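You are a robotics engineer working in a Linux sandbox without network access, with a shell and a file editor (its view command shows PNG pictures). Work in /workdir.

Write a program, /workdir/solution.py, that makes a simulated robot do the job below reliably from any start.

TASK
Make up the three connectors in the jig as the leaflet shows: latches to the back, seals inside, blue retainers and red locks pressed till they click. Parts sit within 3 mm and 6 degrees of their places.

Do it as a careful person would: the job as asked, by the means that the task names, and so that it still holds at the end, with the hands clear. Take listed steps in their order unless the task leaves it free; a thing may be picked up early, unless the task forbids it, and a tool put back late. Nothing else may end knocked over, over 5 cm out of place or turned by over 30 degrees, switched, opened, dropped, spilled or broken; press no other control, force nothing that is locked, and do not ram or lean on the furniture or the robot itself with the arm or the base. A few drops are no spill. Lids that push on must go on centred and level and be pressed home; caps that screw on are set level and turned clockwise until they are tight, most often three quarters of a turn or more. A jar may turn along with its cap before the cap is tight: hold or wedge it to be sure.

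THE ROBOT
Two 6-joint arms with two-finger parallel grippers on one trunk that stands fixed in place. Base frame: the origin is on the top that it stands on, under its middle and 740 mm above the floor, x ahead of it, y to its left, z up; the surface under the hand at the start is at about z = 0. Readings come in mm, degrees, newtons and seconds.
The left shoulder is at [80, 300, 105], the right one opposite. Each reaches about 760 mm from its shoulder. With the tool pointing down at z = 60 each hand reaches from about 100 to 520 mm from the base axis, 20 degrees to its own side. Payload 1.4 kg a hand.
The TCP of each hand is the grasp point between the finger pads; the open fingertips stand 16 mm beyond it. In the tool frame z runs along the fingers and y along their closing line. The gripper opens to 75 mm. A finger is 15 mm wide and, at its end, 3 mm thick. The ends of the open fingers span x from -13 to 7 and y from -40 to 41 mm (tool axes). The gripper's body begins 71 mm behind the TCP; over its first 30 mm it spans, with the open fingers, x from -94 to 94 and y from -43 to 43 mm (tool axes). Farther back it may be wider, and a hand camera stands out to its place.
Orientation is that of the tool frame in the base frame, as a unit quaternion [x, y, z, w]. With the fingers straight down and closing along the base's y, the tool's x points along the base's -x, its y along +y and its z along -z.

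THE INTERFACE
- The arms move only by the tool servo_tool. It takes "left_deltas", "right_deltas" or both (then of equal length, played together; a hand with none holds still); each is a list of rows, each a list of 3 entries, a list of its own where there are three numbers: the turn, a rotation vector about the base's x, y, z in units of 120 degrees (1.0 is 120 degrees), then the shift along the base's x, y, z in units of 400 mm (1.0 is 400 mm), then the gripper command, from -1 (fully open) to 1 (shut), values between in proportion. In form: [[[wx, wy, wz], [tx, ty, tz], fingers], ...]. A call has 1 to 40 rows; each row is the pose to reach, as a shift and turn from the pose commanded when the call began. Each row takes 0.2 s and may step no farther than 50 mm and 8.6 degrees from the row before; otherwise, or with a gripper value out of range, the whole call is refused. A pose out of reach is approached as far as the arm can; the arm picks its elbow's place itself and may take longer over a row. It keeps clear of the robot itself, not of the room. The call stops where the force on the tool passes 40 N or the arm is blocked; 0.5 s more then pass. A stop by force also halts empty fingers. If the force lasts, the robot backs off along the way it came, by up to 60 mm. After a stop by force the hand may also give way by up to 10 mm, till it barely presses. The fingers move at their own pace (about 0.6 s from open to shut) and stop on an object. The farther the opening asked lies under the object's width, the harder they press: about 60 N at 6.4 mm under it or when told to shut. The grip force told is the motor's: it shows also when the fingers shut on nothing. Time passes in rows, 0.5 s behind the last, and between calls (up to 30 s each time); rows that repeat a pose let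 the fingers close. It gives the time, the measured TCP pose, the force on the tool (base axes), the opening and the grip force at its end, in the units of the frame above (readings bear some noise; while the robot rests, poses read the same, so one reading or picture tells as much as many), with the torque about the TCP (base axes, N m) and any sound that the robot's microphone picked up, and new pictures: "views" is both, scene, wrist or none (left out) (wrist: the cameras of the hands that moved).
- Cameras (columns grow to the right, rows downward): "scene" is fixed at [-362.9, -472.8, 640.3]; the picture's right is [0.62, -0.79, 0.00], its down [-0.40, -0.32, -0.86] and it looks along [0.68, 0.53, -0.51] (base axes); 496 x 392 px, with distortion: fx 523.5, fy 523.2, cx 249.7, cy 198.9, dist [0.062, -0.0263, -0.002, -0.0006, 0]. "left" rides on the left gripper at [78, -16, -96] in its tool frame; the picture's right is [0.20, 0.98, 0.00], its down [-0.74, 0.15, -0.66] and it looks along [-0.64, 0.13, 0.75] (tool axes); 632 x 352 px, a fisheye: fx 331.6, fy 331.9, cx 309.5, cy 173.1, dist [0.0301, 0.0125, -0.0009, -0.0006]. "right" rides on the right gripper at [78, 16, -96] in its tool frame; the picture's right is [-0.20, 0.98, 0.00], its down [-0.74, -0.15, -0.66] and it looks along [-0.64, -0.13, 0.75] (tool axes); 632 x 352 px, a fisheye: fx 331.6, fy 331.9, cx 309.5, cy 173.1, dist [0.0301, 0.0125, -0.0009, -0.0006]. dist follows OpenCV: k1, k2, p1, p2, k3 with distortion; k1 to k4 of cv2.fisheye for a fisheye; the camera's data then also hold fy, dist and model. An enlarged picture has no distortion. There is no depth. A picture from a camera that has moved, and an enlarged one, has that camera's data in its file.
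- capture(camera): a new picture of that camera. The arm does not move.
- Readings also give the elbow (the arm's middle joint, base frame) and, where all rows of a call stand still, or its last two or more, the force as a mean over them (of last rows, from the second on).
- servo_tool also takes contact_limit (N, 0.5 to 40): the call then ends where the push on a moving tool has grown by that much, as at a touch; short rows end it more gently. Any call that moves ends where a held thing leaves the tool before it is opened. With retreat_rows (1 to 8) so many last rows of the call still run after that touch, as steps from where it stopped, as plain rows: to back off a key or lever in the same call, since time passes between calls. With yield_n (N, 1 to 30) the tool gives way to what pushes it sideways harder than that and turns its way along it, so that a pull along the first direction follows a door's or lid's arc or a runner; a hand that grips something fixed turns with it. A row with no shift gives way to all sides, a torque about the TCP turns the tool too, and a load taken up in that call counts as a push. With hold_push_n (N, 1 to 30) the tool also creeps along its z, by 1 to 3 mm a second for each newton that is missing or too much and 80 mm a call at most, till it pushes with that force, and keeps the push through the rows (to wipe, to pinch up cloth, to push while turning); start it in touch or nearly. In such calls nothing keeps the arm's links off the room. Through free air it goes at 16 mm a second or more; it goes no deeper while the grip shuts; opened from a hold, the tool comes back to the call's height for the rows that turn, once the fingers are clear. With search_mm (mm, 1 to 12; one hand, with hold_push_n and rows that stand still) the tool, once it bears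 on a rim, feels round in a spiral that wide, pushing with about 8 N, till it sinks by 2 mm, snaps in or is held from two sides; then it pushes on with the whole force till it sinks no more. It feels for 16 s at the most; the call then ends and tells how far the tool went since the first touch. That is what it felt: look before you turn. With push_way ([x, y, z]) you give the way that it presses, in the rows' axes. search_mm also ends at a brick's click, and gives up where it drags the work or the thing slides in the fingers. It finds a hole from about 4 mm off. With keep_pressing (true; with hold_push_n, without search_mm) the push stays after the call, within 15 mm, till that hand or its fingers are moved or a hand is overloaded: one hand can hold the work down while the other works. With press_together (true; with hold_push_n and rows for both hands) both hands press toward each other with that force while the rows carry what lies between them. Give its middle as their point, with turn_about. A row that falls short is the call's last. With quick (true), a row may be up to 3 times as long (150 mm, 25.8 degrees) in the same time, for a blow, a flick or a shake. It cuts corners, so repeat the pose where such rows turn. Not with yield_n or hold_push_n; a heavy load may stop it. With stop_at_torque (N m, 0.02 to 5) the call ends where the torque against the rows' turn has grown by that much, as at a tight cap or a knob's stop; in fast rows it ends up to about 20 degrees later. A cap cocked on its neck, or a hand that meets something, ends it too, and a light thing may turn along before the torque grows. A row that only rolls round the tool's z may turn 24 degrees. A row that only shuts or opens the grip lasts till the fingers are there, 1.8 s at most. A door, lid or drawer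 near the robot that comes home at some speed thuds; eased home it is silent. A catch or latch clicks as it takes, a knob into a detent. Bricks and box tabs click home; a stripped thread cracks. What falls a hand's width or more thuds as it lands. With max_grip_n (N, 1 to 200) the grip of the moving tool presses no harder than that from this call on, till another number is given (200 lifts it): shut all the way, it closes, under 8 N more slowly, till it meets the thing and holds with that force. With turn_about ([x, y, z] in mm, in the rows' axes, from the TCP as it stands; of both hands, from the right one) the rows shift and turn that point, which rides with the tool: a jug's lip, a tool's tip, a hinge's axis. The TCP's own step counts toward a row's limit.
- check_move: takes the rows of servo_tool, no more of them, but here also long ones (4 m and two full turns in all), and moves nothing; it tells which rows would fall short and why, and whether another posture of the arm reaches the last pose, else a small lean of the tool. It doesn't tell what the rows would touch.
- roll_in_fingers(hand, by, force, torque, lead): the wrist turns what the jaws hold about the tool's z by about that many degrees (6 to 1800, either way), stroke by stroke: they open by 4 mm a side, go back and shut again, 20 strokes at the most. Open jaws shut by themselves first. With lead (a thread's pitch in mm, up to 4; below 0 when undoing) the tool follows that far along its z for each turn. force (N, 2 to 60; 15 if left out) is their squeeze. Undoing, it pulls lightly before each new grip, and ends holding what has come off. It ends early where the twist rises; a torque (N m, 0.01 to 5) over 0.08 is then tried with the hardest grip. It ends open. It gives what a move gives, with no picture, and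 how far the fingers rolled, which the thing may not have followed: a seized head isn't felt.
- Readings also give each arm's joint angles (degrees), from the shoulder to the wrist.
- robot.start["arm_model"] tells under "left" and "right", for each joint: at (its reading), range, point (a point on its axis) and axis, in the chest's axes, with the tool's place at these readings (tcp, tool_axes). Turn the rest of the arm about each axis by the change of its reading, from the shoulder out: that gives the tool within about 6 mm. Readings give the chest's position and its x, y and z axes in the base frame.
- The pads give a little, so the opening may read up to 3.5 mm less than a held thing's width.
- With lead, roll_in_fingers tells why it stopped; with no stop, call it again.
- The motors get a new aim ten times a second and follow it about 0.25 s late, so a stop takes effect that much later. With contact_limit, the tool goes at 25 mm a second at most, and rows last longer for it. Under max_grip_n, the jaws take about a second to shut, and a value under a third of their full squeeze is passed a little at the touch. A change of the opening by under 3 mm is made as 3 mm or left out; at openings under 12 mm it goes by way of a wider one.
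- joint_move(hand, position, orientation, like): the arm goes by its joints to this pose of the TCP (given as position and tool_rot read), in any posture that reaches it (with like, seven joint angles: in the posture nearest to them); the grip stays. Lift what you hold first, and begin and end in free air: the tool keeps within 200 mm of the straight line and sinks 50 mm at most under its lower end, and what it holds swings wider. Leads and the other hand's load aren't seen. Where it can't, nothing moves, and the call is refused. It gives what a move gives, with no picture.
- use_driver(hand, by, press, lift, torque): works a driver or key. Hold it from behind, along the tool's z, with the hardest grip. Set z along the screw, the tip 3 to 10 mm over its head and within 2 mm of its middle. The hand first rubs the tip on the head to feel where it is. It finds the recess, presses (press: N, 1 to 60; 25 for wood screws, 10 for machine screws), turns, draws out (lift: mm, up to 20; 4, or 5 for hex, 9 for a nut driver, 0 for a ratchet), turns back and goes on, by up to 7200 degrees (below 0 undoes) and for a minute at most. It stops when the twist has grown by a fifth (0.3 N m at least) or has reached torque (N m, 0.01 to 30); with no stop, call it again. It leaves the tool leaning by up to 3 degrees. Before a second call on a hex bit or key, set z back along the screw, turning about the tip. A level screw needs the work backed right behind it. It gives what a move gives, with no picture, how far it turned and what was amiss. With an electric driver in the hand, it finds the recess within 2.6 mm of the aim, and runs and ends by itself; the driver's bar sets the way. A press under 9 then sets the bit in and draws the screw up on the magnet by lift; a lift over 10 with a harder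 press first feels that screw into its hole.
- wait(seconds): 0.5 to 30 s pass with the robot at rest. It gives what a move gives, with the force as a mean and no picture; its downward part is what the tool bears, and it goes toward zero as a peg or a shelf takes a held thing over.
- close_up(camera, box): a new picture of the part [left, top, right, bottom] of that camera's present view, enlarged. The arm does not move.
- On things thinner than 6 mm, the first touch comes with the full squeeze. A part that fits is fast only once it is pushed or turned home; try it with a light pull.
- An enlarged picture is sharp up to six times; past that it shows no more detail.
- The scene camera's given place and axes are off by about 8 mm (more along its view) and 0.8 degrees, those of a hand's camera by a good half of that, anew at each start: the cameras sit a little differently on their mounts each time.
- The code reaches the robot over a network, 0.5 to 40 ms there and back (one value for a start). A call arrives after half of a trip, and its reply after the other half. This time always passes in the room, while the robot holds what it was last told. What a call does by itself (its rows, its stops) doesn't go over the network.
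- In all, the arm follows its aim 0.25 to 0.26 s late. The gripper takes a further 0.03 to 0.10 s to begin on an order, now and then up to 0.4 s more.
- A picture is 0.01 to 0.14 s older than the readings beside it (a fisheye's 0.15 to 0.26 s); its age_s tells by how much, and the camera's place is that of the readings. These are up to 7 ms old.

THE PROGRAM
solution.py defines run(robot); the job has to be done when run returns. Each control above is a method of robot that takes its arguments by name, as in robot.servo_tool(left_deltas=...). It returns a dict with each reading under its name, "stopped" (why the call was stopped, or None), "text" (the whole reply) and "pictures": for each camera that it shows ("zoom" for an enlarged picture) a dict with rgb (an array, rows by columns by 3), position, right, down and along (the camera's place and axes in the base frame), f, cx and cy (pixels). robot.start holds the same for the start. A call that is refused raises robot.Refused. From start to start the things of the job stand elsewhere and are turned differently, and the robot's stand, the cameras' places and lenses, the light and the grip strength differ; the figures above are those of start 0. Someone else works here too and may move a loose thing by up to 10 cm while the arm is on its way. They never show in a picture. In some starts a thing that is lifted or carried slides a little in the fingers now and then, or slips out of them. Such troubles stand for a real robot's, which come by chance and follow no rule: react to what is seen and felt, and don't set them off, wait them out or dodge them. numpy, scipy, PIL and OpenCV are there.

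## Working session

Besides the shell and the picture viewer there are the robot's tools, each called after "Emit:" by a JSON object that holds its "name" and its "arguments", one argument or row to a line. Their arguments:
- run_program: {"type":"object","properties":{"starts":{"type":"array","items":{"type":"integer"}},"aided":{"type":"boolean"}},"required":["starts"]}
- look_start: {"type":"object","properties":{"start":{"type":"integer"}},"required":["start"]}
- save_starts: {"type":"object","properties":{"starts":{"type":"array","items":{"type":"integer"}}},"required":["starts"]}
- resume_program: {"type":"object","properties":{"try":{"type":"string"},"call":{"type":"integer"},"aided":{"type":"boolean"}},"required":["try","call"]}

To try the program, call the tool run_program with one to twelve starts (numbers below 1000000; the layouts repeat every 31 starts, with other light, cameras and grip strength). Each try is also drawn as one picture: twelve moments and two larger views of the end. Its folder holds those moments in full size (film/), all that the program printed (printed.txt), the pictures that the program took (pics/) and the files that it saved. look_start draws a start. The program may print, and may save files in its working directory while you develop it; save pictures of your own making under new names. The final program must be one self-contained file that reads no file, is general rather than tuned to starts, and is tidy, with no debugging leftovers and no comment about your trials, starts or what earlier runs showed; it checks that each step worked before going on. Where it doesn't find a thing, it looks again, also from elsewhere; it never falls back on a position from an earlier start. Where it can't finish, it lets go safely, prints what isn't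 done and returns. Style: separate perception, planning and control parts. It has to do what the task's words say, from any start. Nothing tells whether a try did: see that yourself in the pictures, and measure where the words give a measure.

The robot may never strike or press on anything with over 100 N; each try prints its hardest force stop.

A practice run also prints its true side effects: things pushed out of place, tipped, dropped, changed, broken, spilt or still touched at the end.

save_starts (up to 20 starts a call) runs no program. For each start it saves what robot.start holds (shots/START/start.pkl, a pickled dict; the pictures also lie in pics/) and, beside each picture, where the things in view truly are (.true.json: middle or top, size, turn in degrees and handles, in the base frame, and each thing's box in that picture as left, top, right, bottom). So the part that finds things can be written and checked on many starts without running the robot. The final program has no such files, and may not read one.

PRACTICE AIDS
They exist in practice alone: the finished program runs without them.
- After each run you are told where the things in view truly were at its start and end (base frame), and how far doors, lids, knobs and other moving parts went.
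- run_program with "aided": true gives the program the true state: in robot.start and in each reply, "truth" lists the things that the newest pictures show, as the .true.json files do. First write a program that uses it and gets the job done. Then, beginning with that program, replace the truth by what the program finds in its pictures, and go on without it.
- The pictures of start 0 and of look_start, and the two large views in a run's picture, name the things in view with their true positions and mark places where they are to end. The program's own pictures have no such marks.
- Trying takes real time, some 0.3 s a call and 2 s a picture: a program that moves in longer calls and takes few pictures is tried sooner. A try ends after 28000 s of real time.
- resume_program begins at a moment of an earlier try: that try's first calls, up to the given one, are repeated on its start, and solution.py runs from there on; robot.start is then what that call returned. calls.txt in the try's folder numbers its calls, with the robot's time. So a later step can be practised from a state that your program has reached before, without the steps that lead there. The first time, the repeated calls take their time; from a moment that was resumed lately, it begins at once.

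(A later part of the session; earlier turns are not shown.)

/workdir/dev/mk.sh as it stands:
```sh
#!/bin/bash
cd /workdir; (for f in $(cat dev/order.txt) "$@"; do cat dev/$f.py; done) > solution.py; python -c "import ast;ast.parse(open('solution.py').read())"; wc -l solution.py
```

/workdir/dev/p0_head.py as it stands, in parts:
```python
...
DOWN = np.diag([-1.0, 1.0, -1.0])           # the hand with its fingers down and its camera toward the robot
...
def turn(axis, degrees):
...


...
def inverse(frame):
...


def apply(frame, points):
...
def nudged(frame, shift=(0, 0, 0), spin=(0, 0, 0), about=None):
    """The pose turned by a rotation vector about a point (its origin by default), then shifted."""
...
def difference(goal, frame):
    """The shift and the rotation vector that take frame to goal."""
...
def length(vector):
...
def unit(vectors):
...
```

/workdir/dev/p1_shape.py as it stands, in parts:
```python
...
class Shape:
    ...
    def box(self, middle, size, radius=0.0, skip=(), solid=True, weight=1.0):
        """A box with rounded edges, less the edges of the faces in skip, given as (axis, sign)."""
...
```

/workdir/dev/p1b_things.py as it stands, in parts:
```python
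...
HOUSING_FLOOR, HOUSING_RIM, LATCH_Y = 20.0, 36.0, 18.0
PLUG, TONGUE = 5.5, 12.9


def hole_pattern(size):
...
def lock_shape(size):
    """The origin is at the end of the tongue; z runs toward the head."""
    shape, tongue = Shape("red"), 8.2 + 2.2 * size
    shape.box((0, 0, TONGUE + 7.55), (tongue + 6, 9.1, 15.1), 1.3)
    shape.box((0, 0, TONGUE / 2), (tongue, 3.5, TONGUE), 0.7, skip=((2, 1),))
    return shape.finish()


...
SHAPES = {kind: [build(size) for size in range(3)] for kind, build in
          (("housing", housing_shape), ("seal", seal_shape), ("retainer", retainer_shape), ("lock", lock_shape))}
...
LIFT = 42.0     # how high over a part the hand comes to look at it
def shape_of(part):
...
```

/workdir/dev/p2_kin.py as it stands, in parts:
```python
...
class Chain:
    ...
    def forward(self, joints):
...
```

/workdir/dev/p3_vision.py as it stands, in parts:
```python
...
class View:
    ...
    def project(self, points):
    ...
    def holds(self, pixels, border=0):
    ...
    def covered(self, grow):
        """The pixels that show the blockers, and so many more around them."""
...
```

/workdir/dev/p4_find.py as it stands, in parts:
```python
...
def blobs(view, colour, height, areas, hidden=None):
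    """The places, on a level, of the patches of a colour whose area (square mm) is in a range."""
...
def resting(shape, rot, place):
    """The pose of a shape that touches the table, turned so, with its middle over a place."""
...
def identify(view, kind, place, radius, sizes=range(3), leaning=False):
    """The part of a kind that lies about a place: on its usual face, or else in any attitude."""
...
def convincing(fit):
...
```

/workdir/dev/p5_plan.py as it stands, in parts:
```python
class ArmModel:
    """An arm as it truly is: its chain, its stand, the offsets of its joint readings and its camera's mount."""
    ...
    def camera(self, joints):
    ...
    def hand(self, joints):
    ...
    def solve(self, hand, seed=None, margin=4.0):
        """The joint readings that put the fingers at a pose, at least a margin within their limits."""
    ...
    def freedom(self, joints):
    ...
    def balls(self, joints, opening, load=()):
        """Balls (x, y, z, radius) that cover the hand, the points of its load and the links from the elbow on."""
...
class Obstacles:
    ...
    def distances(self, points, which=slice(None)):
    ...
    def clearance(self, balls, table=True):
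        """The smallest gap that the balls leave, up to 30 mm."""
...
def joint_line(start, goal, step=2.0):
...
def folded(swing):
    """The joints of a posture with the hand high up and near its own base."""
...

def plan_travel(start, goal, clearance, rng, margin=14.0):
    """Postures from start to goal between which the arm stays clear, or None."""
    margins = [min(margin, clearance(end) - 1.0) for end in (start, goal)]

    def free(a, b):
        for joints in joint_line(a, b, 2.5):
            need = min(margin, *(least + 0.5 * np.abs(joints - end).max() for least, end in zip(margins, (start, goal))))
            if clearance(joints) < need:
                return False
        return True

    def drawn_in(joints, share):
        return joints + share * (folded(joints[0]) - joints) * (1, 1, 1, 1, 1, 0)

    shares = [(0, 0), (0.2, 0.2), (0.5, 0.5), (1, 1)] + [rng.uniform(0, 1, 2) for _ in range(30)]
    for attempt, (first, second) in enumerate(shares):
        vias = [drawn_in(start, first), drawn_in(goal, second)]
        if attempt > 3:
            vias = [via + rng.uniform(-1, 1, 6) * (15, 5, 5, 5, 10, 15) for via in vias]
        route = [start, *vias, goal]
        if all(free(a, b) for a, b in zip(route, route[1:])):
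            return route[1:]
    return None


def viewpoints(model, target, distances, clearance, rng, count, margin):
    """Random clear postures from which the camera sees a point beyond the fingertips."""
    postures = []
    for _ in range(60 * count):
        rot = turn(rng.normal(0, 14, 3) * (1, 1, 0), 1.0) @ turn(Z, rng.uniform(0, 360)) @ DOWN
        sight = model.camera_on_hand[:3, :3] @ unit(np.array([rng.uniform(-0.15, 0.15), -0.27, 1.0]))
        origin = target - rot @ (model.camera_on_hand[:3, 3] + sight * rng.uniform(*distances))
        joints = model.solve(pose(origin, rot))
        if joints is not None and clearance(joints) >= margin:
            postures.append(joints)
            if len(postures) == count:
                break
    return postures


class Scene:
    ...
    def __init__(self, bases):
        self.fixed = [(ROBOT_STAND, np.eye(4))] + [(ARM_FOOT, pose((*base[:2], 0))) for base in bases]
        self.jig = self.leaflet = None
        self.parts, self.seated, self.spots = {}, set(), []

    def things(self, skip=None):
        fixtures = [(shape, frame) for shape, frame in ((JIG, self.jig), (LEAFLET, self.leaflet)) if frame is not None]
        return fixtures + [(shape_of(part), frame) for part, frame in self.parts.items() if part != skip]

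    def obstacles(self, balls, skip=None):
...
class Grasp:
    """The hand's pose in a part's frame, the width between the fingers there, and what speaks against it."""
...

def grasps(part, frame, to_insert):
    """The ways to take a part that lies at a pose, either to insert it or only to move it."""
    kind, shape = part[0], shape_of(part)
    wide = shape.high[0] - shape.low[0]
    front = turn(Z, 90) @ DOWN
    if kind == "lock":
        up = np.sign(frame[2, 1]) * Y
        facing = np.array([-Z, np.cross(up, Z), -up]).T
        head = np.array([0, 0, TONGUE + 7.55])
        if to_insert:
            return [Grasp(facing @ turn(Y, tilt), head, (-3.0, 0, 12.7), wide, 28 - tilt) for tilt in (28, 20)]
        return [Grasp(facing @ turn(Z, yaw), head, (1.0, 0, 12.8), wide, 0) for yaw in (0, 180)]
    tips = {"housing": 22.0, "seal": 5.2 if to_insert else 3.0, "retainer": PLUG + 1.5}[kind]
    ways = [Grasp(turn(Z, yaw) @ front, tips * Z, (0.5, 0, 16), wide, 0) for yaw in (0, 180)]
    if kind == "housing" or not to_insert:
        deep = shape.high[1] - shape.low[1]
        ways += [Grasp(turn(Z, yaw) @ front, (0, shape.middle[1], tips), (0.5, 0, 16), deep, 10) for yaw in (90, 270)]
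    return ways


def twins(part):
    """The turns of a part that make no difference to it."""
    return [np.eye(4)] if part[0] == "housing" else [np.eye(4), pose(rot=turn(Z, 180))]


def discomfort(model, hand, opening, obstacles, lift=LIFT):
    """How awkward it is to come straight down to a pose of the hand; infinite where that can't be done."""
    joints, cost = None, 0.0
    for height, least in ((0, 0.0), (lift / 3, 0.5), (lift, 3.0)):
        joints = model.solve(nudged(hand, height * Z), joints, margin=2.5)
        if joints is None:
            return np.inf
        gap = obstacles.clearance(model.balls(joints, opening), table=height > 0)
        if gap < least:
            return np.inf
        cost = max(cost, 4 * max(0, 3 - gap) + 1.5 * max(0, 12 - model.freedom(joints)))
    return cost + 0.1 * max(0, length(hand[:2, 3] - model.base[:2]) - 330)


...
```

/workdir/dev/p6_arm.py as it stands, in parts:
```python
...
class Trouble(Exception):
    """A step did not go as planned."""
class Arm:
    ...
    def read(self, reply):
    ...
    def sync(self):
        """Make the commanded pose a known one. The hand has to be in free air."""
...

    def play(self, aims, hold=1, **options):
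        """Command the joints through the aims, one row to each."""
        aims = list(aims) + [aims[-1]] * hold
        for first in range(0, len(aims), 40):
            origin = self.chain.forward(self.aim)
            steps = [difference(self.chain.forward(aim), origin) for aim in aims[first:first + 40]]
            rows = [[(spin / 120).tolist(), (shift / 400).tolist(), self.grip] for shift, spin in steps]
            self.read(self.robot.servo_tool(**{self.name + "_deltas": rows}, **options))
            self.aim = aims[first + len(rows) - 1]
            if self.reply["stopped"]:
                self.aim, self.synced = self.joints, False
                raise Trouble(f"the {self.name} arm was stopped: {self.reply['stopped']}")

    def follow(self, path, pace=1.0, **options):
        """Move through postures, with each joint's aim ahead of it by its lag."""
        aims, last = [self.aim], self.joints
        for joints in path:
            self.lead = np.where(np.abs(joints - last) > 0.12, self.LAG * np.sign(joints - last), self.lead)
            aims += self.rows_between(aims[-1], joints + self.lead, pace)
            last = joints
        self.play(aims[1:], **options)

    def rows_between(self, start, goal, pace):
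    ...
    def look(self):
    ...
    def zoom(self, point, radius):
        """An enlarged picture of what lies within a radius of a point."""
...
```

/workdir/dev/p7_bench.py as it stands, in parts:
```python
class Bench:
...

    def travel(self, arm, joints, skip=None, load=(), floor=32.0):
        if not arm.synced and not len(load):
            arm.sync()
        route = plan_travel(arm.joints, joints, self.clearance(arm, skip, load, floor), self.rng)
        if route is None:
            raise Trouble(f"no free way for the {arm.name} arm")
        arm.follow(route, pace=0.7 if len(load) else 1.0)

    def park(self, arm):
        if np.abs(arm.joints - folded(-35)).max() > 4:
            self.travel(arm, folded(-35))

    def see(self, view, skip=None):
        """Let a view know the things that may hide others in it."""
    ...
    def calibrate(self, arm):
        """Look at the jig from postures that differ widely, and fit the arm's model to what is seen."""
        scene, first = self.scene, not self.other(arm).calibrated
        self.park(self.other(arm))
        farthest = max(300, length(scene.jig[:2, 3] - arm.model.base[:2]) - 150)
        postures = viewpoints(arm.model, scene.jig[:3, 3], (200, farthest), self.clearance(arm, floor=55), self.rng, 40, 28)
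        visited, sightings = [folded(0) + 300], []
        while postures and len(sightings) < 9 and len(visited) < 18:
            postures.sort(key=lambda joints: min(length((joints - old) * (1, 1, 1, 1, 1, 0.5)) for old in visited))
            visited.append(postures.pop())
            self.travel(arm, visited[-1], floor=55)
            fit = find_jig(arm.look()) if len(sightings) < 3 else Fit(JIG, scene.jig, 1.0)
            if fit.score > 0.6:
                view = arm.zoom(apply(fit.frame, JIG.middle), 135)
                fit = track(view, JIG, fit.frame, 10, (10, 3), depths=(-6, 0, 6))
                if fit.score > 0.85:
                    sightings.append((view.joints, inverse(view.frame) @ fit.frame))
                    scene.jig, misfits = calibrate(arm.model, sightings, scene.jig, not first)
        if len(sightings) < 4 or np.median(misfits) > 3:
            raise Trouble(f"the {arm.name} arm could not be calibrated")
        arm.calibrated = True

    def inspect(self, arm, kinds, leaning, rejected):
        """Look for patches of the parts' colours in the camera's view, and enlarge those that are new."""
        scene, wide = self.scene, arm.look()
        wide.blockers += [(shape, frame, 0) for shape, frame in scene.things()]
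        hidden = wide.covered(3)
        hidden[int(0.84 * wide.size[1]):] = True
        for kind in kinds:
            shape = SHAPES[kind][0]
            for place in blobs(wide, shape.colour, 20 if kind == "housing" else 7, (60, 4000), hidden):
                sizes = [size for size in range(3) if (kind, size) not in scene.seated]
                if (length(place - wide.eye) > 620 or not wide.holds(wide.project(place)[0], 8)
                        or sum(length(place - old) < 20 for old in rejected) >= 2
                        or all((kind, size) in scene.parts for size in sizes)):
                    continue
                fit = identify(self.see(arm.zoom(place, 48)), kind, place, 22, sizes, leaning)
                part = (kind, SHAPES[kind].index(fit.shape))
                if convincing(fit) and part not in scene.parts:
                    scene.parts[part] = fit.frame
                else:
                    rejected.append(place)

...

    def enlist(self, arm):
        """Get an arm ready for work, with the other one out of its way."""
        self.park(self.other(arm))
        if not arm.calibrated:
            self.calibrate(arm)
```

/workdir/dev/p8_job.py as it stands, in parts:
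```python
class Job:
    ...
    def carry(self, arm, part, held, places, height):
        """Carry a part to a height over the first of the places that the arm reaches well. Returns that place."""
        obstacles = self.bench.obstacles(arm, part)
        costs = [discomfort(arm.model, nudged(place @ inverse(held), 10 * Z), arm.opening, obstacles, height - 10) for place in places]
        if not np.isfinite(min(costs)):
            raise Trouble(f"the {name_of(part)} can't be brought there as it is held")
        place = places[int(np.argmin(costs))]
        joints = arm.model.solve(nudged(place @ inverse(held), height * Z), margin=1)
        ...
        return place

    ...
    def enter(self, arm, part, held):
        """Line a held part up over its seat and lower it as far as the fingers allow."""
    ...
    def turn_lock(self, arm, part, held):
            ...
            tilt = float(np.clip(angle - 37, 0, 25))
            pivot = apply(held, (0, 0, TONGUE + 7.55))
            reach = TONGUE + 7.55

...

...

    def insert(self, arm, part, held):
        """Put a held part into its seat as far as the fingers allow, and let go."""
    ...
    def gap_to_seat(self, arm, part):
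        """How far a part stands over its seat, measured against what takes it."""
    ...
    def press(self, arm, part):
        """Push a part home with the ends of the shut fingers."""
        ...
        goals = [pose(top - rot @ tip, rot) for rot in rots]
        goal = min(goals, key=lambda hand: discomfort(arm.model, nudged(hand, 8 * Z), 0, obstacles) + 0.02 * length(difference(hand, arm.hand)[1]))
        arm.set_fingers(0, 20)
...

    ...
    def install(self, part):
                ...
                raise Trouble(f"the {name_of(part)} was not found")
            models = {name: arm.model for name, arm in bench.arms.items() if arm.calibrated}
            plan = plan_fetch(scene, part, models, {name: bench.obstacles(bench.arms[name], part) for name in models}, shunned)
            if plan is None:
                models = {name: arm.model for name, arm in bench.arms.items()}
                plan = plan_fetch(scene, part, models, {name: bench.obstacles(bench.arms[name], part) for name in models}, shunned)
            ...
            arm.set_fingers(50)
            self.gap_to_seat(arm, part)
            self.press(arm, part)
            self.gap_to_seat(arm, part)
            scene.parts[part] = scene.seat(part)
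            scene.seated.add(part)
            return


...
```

```bash
cd /workdir/dev && python - <<'E'
s=open('p5_plan.py').read()
a=s.index("def plan_travel("); b=s.index("def viewpoints(")
s=s[:a]+'''def routes(start, goal, clearance, rng, margin=14.0):
    """Yield lists of postures from start to goal between which the arm stays clear."""
    margins = [min(margin, clearance(end) - 1.0) for end in (start, goal)]

    def free(a, b):
        for joints in joint_line(a, b, 2.5):
            need = min(margin, *(least + 0.5 * np.abs(joints - end).max() for least, end in zip(margins, (start, goal))))
            if clearance(joints) < need:
                return False
        return True

    def drawn_in(joints, share):
        return joints + share * (folded(joints[0]) - joints) * (1, 1, 1, 1, 1, 0)

    shares = [(0, 0), (0.2, 0.2), (0.5, 0.5), (1, 1)] + [rng.uniform(0, 1, 2) for _ in range(40)]
    for attempt, (first, second) in enumerate(shares):
        vias = [drawn_in(start, first), drawn_in(goal, second)]
        if attempt > 3:
            vias = [via + rng.uniform((-15, -5, -15, -5, -10, -15), (15, 8, 5, 3, 10, 15)) for via in vias]
        route = [start, *vias, goal]
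        if all(free(a, b) for a, b in zip(route, route[1:])):
            yield route[1:]


'''+s[b:]
a=s.index("def grasps("); b=s.index("def twins(")
s=s[:a]+'''def grasps(part, frame, to_insert):
    """The ways to take a part that lies at a pose, either to insert it or only to move it."""
    kind, shape = part[0], shape_of(part)
    wide, deep = (shape.high - shape.low)[:2]
    if kind == "lock":
        up = np.sign(frame[2, 1]) * Y
        facing = np.array([-Z, np.cross(up, Z), -up]).T
        if to_insert:
            return [Grasp(facing @ turn(Y, tilt), LOCK_HEAD, (-3.0, 0, 12.7), wide, 28 - tilt) for tilt in (28, 20)]
        sides = [(facing @ turn(Z, yaw), LOCK_HEAD - 3.2 * up, wide, 0) for yaw in (0, 180)]
        sides += [(facing @ turn(Z, yaw), shape.middle + 5 * Z - 3.2 * up, shape.high[2], 30) for yaw in ()]
    else:
        tips = {"housing": 22.0, "seal": 5.2 if to_insert else 3.0, "retainer": PLUG + 1.5}[kind]
        sides = [(turn(Z, yaw) @ DOWN, tips * Z, wide, 0) for yaw in (90, 270)]
        if kind == "housing" or not to_insert:
            sides += [(turn(Z, yaw) @ DOWN, np.array([0, shape.middle[1], tips]), deep, 10) for yaw in (0, 180)]
    return [Grasp(rot @ turn(Y, tilt), point, (0.5 - np.sign(tilt) * 4.5, 0, 16), width, cost + abs(tilt))
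            for tilt in ((0,) if to_insert else (0, 20, -20)) for rot, point, width, cost in sides]


'''.replace('''        sides += [(facing @ turn(Z, yaw), shape.middle + 5 * Z - 3.2 * up, shape.high[2], 30) for yaw in ()]\n''','')+s[b:]
a=s.index("def discomfort(")
s=s[:a]+'''class Access:
    """Judges poses of one hand. permits tells whether the robot would take the arm through some postures."""

    def __init__(self, model, obstacles, permits):
        self.model, self.obstacles, self.permits = model, obstacles, permits

    def discomfort(self, hand, opening, lift=LIFT):
        """How awkward it is to come straight down to a pose of the hand; infinite where that can't be done."""
        joints, cost = None, 0.0
        for height, least in ((0, 0.0), (lift / 3, 0.5), (lift, 3.0)):
            joints = self.model.solve(nudged(hand, height * Z), joints, margin=2.5)
            if joints is None:
                return np.inf
            gap = self.obstacles.clearance(self.model.balls(joints, opening), table=height > 0)
            if gap < least:
                return np.inf
            cost = max(cost, 4 * max(0, 3 - gap) + 1.5 * max(0, 12 - self.model.freedom(joints)))
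        inward = (self.model.base - hand[:3, 3]) * (1, 1, 0)
        if near_body(hand[:3, 3], [self.model.base]):
            way = [self.model.solve(nudged(hand, height * Z + 4 * unit(inward)), joints, 0) for height in (lift, lift / 2, -3)]
            if any(joints is None for joints in way) or not self.permits(way, opening):
                return np.inf
        return cost + 0.1 * max(0, length(inward) - 330) + 0.1 * max(0, 190 - length(inward))


def near_body(point, bases):
    return min(length((point - axis)[:2]) for axis in [*bases, np.zeros(3)]) < 190


def plan_fetch(scene, part, accesses, shunned):
    """Choose the arm and the grasp for a part, and where to set it down first if it can't go straight in.

    accesses are by arm; shunned counts the failures so far by (arm, index of the grasp).
    """
    frame, seat, shape = scene.parts[part], scene.seat(part), shape_of(part)

    def at(name, place, grasp):
        return accesses[name].discomfort(place @ grasp.frame, grasp.opening)

    @lru_cache(maxsize=None)
    def at_seat(name, index):
        grasp = grasps(part, frame, True)[index]
        upright = Grasp(turn(Z, 90) @ DOWN, shape.high * Z, (0, 0, 5), grasp.width, 0) if part[0] == "lock" else grasp
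        return min(at(name, nudged(seat, 8 * Z) @ twin, upright) for twin in twins(part))

    def ways_in(place):
        return [(at_seat(name, index) + grasp.cost + at(name, place, grasp), name, index, grasp)
                for name in accesses for index, grasp in enumerate(grasps(part, place, True))
                if np.isfinite(at_seat(name, index))]

    def detour(spot):
        return 30 + 0.03 * (length(spot - frame[:3, 3]) + length(spot - seat[:3, 3]))

    plans = [(cost + 25 * shunned[name, index], name, index, grasp, None) for cost, name, index, grasp in ways_in(frame)]
    lifts = []
    if min((plan[0] for plan in plans), default=np.inf) > 30:
        lifts = [(at(name, frame, grasp) + grasp.cost + 25 * shunned[name, -1 - index], name, -1 - index, grasp)
                 for name in accesses for index, grasp in enumerate(grasps(part, frame, False))]
        lifts = sorted((lift for lift in lifts if np.isfinite(lift[0])), key=lambda lift: lift[0])[:4]
    usual = turn(X, 90 * np.sign(frame[2, 1]) if part[0] == "lock" else 0)
    anywhere = next(iter(accesses.values())).obstacles
    for spot in sorted(scene.spots, key=detour) if lifts else ():
        if min((plan[0] for plan in plans), default=np.inf) < detour(spot) + lifts[0][0] + 10:
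            break
        if anywhere.distances(spot[None] + 10 * Z).min() < 50 or near_body(spot, scene.bases):
            continue
        for yaw in range(0, 360, 30):
            place = resting(shape, turn(Z, yaw) @ usual, spot)
            onward = min((way[0] for way in ways_in(place)), default=np.inf)
            if onward < 25:
                plans += [(cost + at(name, place, grasp) + 2 * onward + detour(spot), name, index, grasp, place)
                          for cost, name, index, grasp in lifts]
    plans = [plan for plan in plans if np.isfinite(plan[0])]
    return min(plans, key=lambda plan: plan[0])[1:] if plans else None
'''
s=s.replace("        self.jig = self.leaflet = None\n","        self.bases, self.jig, self.leaflet = bases, None, None\n")
open('p5_plan.py','w').write(s)

s=open('p1b_things.py').read()
s=s.replace("PLUG, TONGUE = 5.5, 12.9\n","PLUG, TONGUE = 5.5, 12.9\nLOCK_HEAD = np.array([0, 0, TONGUE + 7.55])\n")
s=s.replace("shape.box((0, 0, TONGUE + 7.55), (tongue","shape.box(LOCK_HEAD, (tongue")
open('p1b_things.py','w').write(s)

s=open('p6_arm.py').read()
a=s.index("    def play("); b=s.index("    def follow(")
s=s[:a]+'''    def rows(self, aims, grip):
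        """The aims as the robot's rows. Each turn is taken the way round that follows from the one before."""
        origin, last, rows = self.chain.forward(self.aim), np.zeros(3), []
        for aim in aims:
            shift, spin = difference(self.chain.forward(aim), origin)
            last = min((spin, spin - 360 * unit(spin), spin + 360 * unit(spin)), key=lambda other: length(other - last))
            rows.append([(last / 120).tolist(), (shift / 400).tolist(), grip])
        return {self.name + "_deltas": rows}

    def allows(self, route, grip):
        """Whether the robot would go through the postures without meeting itself or a joint's end."""
        aims = [aim for a, b in zip([self.aim] + route, route) for aim in joint_line(a, b, 6.0)[1:]]
        picks = np.unique(np.linspace(0, len(aims) - 1, 40).round().astype(int))
        try:
            return "fall short" not in self.robot.check_move(**self.rows([aims[i] for i in picks], grip))["text"]
        except self.robot.Refused:
            return False

    def permits(self, postures, opening):
        """Whether the robot would go through the postures, coming from above."""
        above = [np.r_[folded(joints[0])[:5], joints[5]] for joints in (self.aim, postures[0])]
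        return self.allows(above + postures, 1 - min(opening, 75) / 37.5)

    def play(self, aims, hold=1, **options):
        """Command the joints through the aims, one row to each unless they lie far apart."""
        aims = [row for a, b in zip([self.aim] + aims, aims) for row in self.rows_between(a, b, 1.1)] + [aims[-1]] * hold
        for first in range(0, len(aims), 22):
            batch = aims[first:first + 22]
            self.read(self.robot.servo_tool(**self.rows(batch, self.grip), **options))
            self.aim = batch[-1]
            if self.reply["stopped"] or "out of reach" in self.reply["text"]:
                self.aim, self.synced = self.joints, False
                raise Trouble(f"the {self.name} arm was stopped: {self.reply['stopped'] or 'out of reach'}")

'''+s[b:]
open('p6_arm.py','w').write(s)

s=open('p7_bench.py').read()
a=s.index("    def travel("); b=s.index("    def park(")
s=s[:a]+'''    def access(self, arm, skip=None):
        return Access(arm.model, self.obstacles(arm, skip), arm.permits)

    def travel(self, arm, joints, skip=None, load=(), floor=32.0):
        if not arm.synced:
            arm.sync()
        for route in routes(arm.joints, joints, self.clearance(arm, skip, load, floor), self.rng):
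            if arm.allows(route, arm.grip):
                return arm.follow(route, pace=0.7 if len(load) else 1.0)
        raise Trouble(f"no free way for the {arm.name} arm")

    def visit(self, arm, joints, floor=32.0):
        """Go to a posture to look from, if that can be done."""
        try:
            if self.clearance(arm)(joints) > 15 and arm.permits([joints], arm.opening):
                self.travel(arm, joints, floor=floor)
                return True
        except Trouble:
            pass
        return False

'''+s[b:]
s=s.replace('''            self.travel(arm, visited[-1], floor=55)
''','''            if not self.visit(arm, visited[-1], floor=55):
                continue
''')
a=s.index("    def inspect("); b=s.index("    def enlist(")
s=s[:a]+'''    def inspect(self, arm, kinds, farthest, leaning, rejected):
        """Look for patches of the parts' colours in the camera's view, and enlarge those that are new."""
        scene, wide = self.scene, arm.look()
        wide.blockers += [(shape, frame, 0) for shape, frame in scene.things()]
        hidden = wide.covered(3)
        hidden[int(0.84 * wide.size[1]):] = True
        for kind in kinds:
            shape = SHAPES[kind][0]
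            for place in blobs(wide, shape.colour, 20 if kind == "housing" else 7, (60, 4000), hidden):
                sizes = [size for size in range(3) if (kind, size) not in scene.seated]
                if (length(place - wide.eye) > farthest or not wide.holds(wide.project(place)[0], 8)
                        or sum(length(place - old) < 20 for old in rejected) >= 2
                        or all((kind, size) in scene.parts for size in sizes)):
                    continue
                fit = identify(self.see(arm.zoom(place, 48)), kind, place, 22, sizes, leaning)
                if convincing(fit):
                    scene.enter((kind, SHAPES[kind].index(fit.shape)), fit.frame)
                else:
                    rejected.append(place)

    def survey(self, wanted):
        """Search with one arm and then the other, from more and more postures, till the parts are found."""
        def missing():
            return sorted({part[0] for part in wanted if part not in self.scene.parts})

        first, second = sorted(self.arms.values(), key=lambda arm: not arm.calibrated)
        for arm, posture, farthest, leaning in ((first, "sideways", 400, False), (first, "ahead", 480, False),
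                                                (first, "backways", 480, True), (first, "far", 620, True),
                                                (second, "sideways", 480, False), (second, "ahead", 620, True)):
            rejected = []
            for swing in sorted(range(-90, 111, 25), reverse=arm.joints[0] > 10):
                if not missing():
                    return
                self.enlist(arm)
                if self.visit(arm, np.r_[swing, LOOKOUTS[posture]]):
                    self.inspect(arm, missing(), farthest, leaning, rejected)

'''+s[b:]
open('p7_bench.py','w').write(s)

s=open('p5_plan.py').read()
s=s.replace('''def routes(''','''LOOKOUTS = {"sideways": (-18, 113, 83, 90, -70), "backways": (-18, 113, 83, 90, 70),
            "ahead": (-12, 95, 83, 90, 0), "far": (12, 72, 83, 90, 0)}      # the joints after the first


def routes(''')
s=s.replace('''    def things(self''','''    def enter(self, part, frame):
        """Note a loose part. One that was taken for it before is then of another size."""
        shape = shape_of(part)
        for other in [other for other in self.parts if other[0] == part[0] and other not in self.seated]:
            if length(apply(self.parts[other], shape_of(other).middle) - apply(frame, shape.middle)) < 9:
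                del self.parts[other]
        spare = [(part[0], size) for size in range(3) if (part[0], size) not in self.parts]
        if part in self.parts and spare:
            self.parts[min(spare, key=lambda other: abs(other[1] - part[1]))] = self.parts[part]
        self.parts[part] = frame

    def things(self''')
open('p5_plan.py','w').write(s)

s=open('p8_job.py').read()
s=s.replace('''        obstacles = self.bench.obstacles(arm, part)
        costs = [discomfort(arm.model, nudged(place @ inverse(held), 10 * Z), arm.opening, obstacles, height - 10) for place in places]''','''        access = self.bench.access(arm, part)
        costs = [access.discomfort(nudged(place @ inverse(held), 10 * Z), arm.opening, height - 10) for place in places]''')
s=s.replace("obstacles = self.bench.obstacles(arm, part)\n        rots","access = self.bench.access(arm, part)\n        rots").replace("discomfort(arm.model, nudged(hand, 8 * Z), 0, obstacles)","access.discomfort(nudged(hand, 8 * Z), 0)")
a=s.index("            models = {name: arm.model for name, arm in bench.arms.items() if arm.calibrated}"); b=s.index("            if plan is None:\n                raise")
s=s[:a]+'''            accesses = {name: bench.access(arm, part) for name, arm in bench.arms.items()}
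            ready = {name: access for name, access in accesses.items() if bench.arms[name].calibrated}
            plan = plan_fetch(scene, part, ready, shunned) or plan_fetch(scene, part, accesses, shunned)
'''+s[b:]
s=s.replace('''            self.gap_to_seat(arm, part)
            self.press(arm, part)
            self.gap_to_seat(arm, part)
''','''            self.gap_to_seat(arm, part)
            if part[0] != "housing":
                self.press(arm, part)
                self.gap_to_seat(arm, part)
''').replace("apply(held, (0, 0, TONGUE + 7.55))","apply(held, LOCK_HEAD)").replace("reach = TONGUE + 7.55","reach = LOCK_HEAD[2]")
open('p8_job.py','w').write(s)
E
python - <<'E'
import sys; sys.path.insert(0,'/workdir/dev')
from lib import *
st=pickle.load(open('/workdir/runs/013_start1/state_106.pkl','rb'))
m=ArmModel(st['start'],'left')
for k,v in LOOKOUTS.items():
    q=np.r_[0,v].astype(float); print(k,m.hand(q)[:3,3]-(60,300,0),m.hand(q)[:3,2],m.camera(q)[:3,3]-(60,300,0),m.camera(q)[:3,2])
E
./mk.sh d_log
```

```text
sideways [181.06  41.27 153.98] [ 0.03  0.   -1.  ] [135.8  109.32 248.69] [ 0.37 -0.56 -0.74]
backways [180.99 -41.52 153.97] [ 0.04  0.   -1.  ] [ 166.   -120.59  249.73] [ 0.12  0.65 -0.75]
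ahead [216.34  -0.1  208.99] [ 0.24  0.   -0.97] [117.1  -16.22 283.41] [ 0.81  0.13 -0.58]
far [323.4   -0.1  204.65] [ 0.23  0.   -0.97] [225.47 -16.22 280.79] [ 0.8   0.13 -0.59]
1683 solution.py
```

Emit:
{"name": "run_program", "arguments": {
  "starts": [0,1],
  "aided": true
}}

```text
start 0: the program ran to its end; ended at 453 s after 347 calls; force stops 0; side effects: large retainer is still touched; picture: runs/015_start0/film.png
truly, at the start (base frame, mm): small connector housing middle [207.0, 123.0, 18.0], turned -84.0 degrees; small wire seal middle [302.0, 362.0, 5.0], turned -124.0 degrees; medium connector housing middle [162.0, 229.0, 18.0], turned 140.0 degrees; medium wire seal middle [266.0, -21.0, 5.0], turned -155.0 degrees; large connector housing middle [202.0, 495.0, 18.0], turned 40.0 degrees; large wire seal middle [243.0, 340.0, 5.0], turned 104.0 degrees; small retainer middle [117.0, -21.0, 7.0], turned -87.0 degrees; small latch lock middle [365.0, 207.0, 5.0], turned -3.0 degrees; medium retainer middle [339.0, -54.0, 7.0], turned -47.0 degrees; medium latch lock middle [281.0, -77.0, 5.0], turned -16.0 degrees; large retainer middle [236.0, -153.0, 7.0], turned -16.0 degrees; large latch lock middle [362.0, -151.0, 5.0], turned 119.0 degrees; brake hub middle [308.0, -375.0, 9.0], turned -180.0 degrees; leaflet middle [567.0, 173.0, 133.0], turned -91.0 degrees; yellow wire reel middle [315.0, -458.0, 23.0], turned 180.0 degrees; blue wire reel middle [226.0, -375.0, 23.0], turned -180.0 degrees
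truly, at the end (base frame, mm): small connector housing middle [282.0, 230.0, 31.0], turned -90.0 degrees; small wire seal middle [302.0, 362.0, 5.0], turned -124.0 degrees; medium connector housing middle [282.0, 155.0, 31.0], turned -90.0 degrees; medium wire seal middle [266.0, -21.0, 5.0], turned -155.0 degrees; large connector housing middle [282.0, 70.0, 31.0], turned -90.0 degrees; large wire seal middle [275.0, 70.0, 38.0], turned 90.0 degrees; small retainer middle [117.0, -21.0, 7.0], turned -87.0 degrees; small latch lock middle [365.0, 207.0, 5.0], turned -3.0 degrees; medium retainer middle [339.0, -54.0, 7.0], turned -47.0 degrees; medium latch lock middle [281.0, -77.0, 5.0], turned -16.0 degrees; large retainer middle [144.0, 136.0, 48.0], turned -60.0 degrees; large latch lock middle [362.0, -151.0, 5.0], turned 119.0 degrees; blue wire reel middle [226.0, -375.0, 23.0], turned -180.0 degrees; white wire reel middle [226.0, -464.0, 23.0], turned -180.0 degrees; brake hub middle [308.0, -375.0, 9.0], turned -180.0 degrees; yellow wire reel middle [315.0, -458.0, 23.0], turned 180.0 degrees
 self.in_hand(arm, part, held)
  File "solution.py", line 1640, in g
    try: r=f(self,*a,**k)
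           ~^^^^^^^^^^^^^
  File "solution.py", line 1385, in in_hand
    raise Trouble(f"the {name_of(part)} is not seen in the fingers")
<run_path>.Trouble: the large retainer is not seen in the fingers

start 1: the program ran to its end; ended at 626 s after 427 calls; force stops 0; side effects: large lock is still touched; picture: runs/015_start1/film.png
truly, at the start (base frame, mm): small connector housing middle [365.0, 245.0, 18.0], turned -11.0 degrees; small wire seal middle [391.0, 88.0, 5.0], turned 55.0 degrees; medium connector housing middle [89.0, 168.0, 18.0], turned -143.0 degrees; medium wire seal middle [297.0, 398.0, 5.0], turned -178.0 degrees; large connector housing middle [272.0, 480.0, 18.0], turned 117.0 degrees; large wire seal middle [339.0, 175.0, 5.0], turned -25.0 degrees; small retainer middle [182.0, 183.0, 7.0], turned -37.0 degrees; small latch lock middle [185.0, -24.0, 5.0], turned 30.0 degrees; medium retainer middle [145.0, 45.0, 7.0], turned 82.0 degrees; medium latch lock middle [291.0, -25.0, 5.0], turned -36.0 degrees; large retainer middle [389.0, 176.0, 7.0], turned 89.0 degrees; large latch lock middle [200.0, 90.0, 5.0], turned -45.0 degrees; brake hub middle [308.0, -375.0, 9.0], turned -180.0 degrees; yellow wire reel middle [315.0, -458.0, 23.0], turned 180.0 degrees; blue wire reel middle [226.0, -375.0, 23.0], turned -180.0 degrees; leaflet middle [526.0, 87.0, 133.0], turned -92.0 degrees
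truly, at the end (base frame, mm): small connector housing middle [282.0, 230.0, 31.0], turned -90.0 degrees; small wire seal middle [391.0, 88.0, 5.0], turned 55.0 degrees; medium connector housing middle [282.0, 155.0, 31.0], turned -90.0 degrees; medium wire seal middle [297.0, 398.0, 5.0], turned -178.0 degrees; large connector housing middle [282.0, 70.0, 31.0], turned -90.0 degrees; large wire seal middle [275.0, 70.0, 38.0], turned -90.0 degrees; small retainer middle [182.0, 183.0, 7.0], turned -37.0 degrees; small latch lock middle [185.0, -24.0, 5.0], turned 30.0 degrees; medium retainer middle [145.0, 45.0, 7.0], turned 82.0 degrees; medium latch lock middle [291.0, -25.0, 5.0], turned -36.0 degrees; large retainer middle [275.0, 70.0, 50.0], turned -90.0 degrees; large latch lock middle [307.0, 72.0, 80.0], turned 90.0 degrees; blue wire reel middle [226.0, -375.0, 23.0], turned -180.0 degrees; white wire reel middle [226.0, -464.0, 23.0], turned -180.0 degrees; brake hub middle [308.0, -375.0, 9.0], turned -180.0 degrees; yellow wire reel middle [315.0, -458.0, 23.0], turned 180.0 degrees
rn_lock(arm, part, held)
  File "solution.py", line 1640, in g
    try: r=f(self,*a,**k)
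           ~^^^^^^^^^^^^^
  File "solution.py", line 1495, in turn_lock
    raise Trouble(f"the {name_of(part)} would not swing in the fingers")
<run_path>.Trouble: the large lock would not swing in the fingers
```

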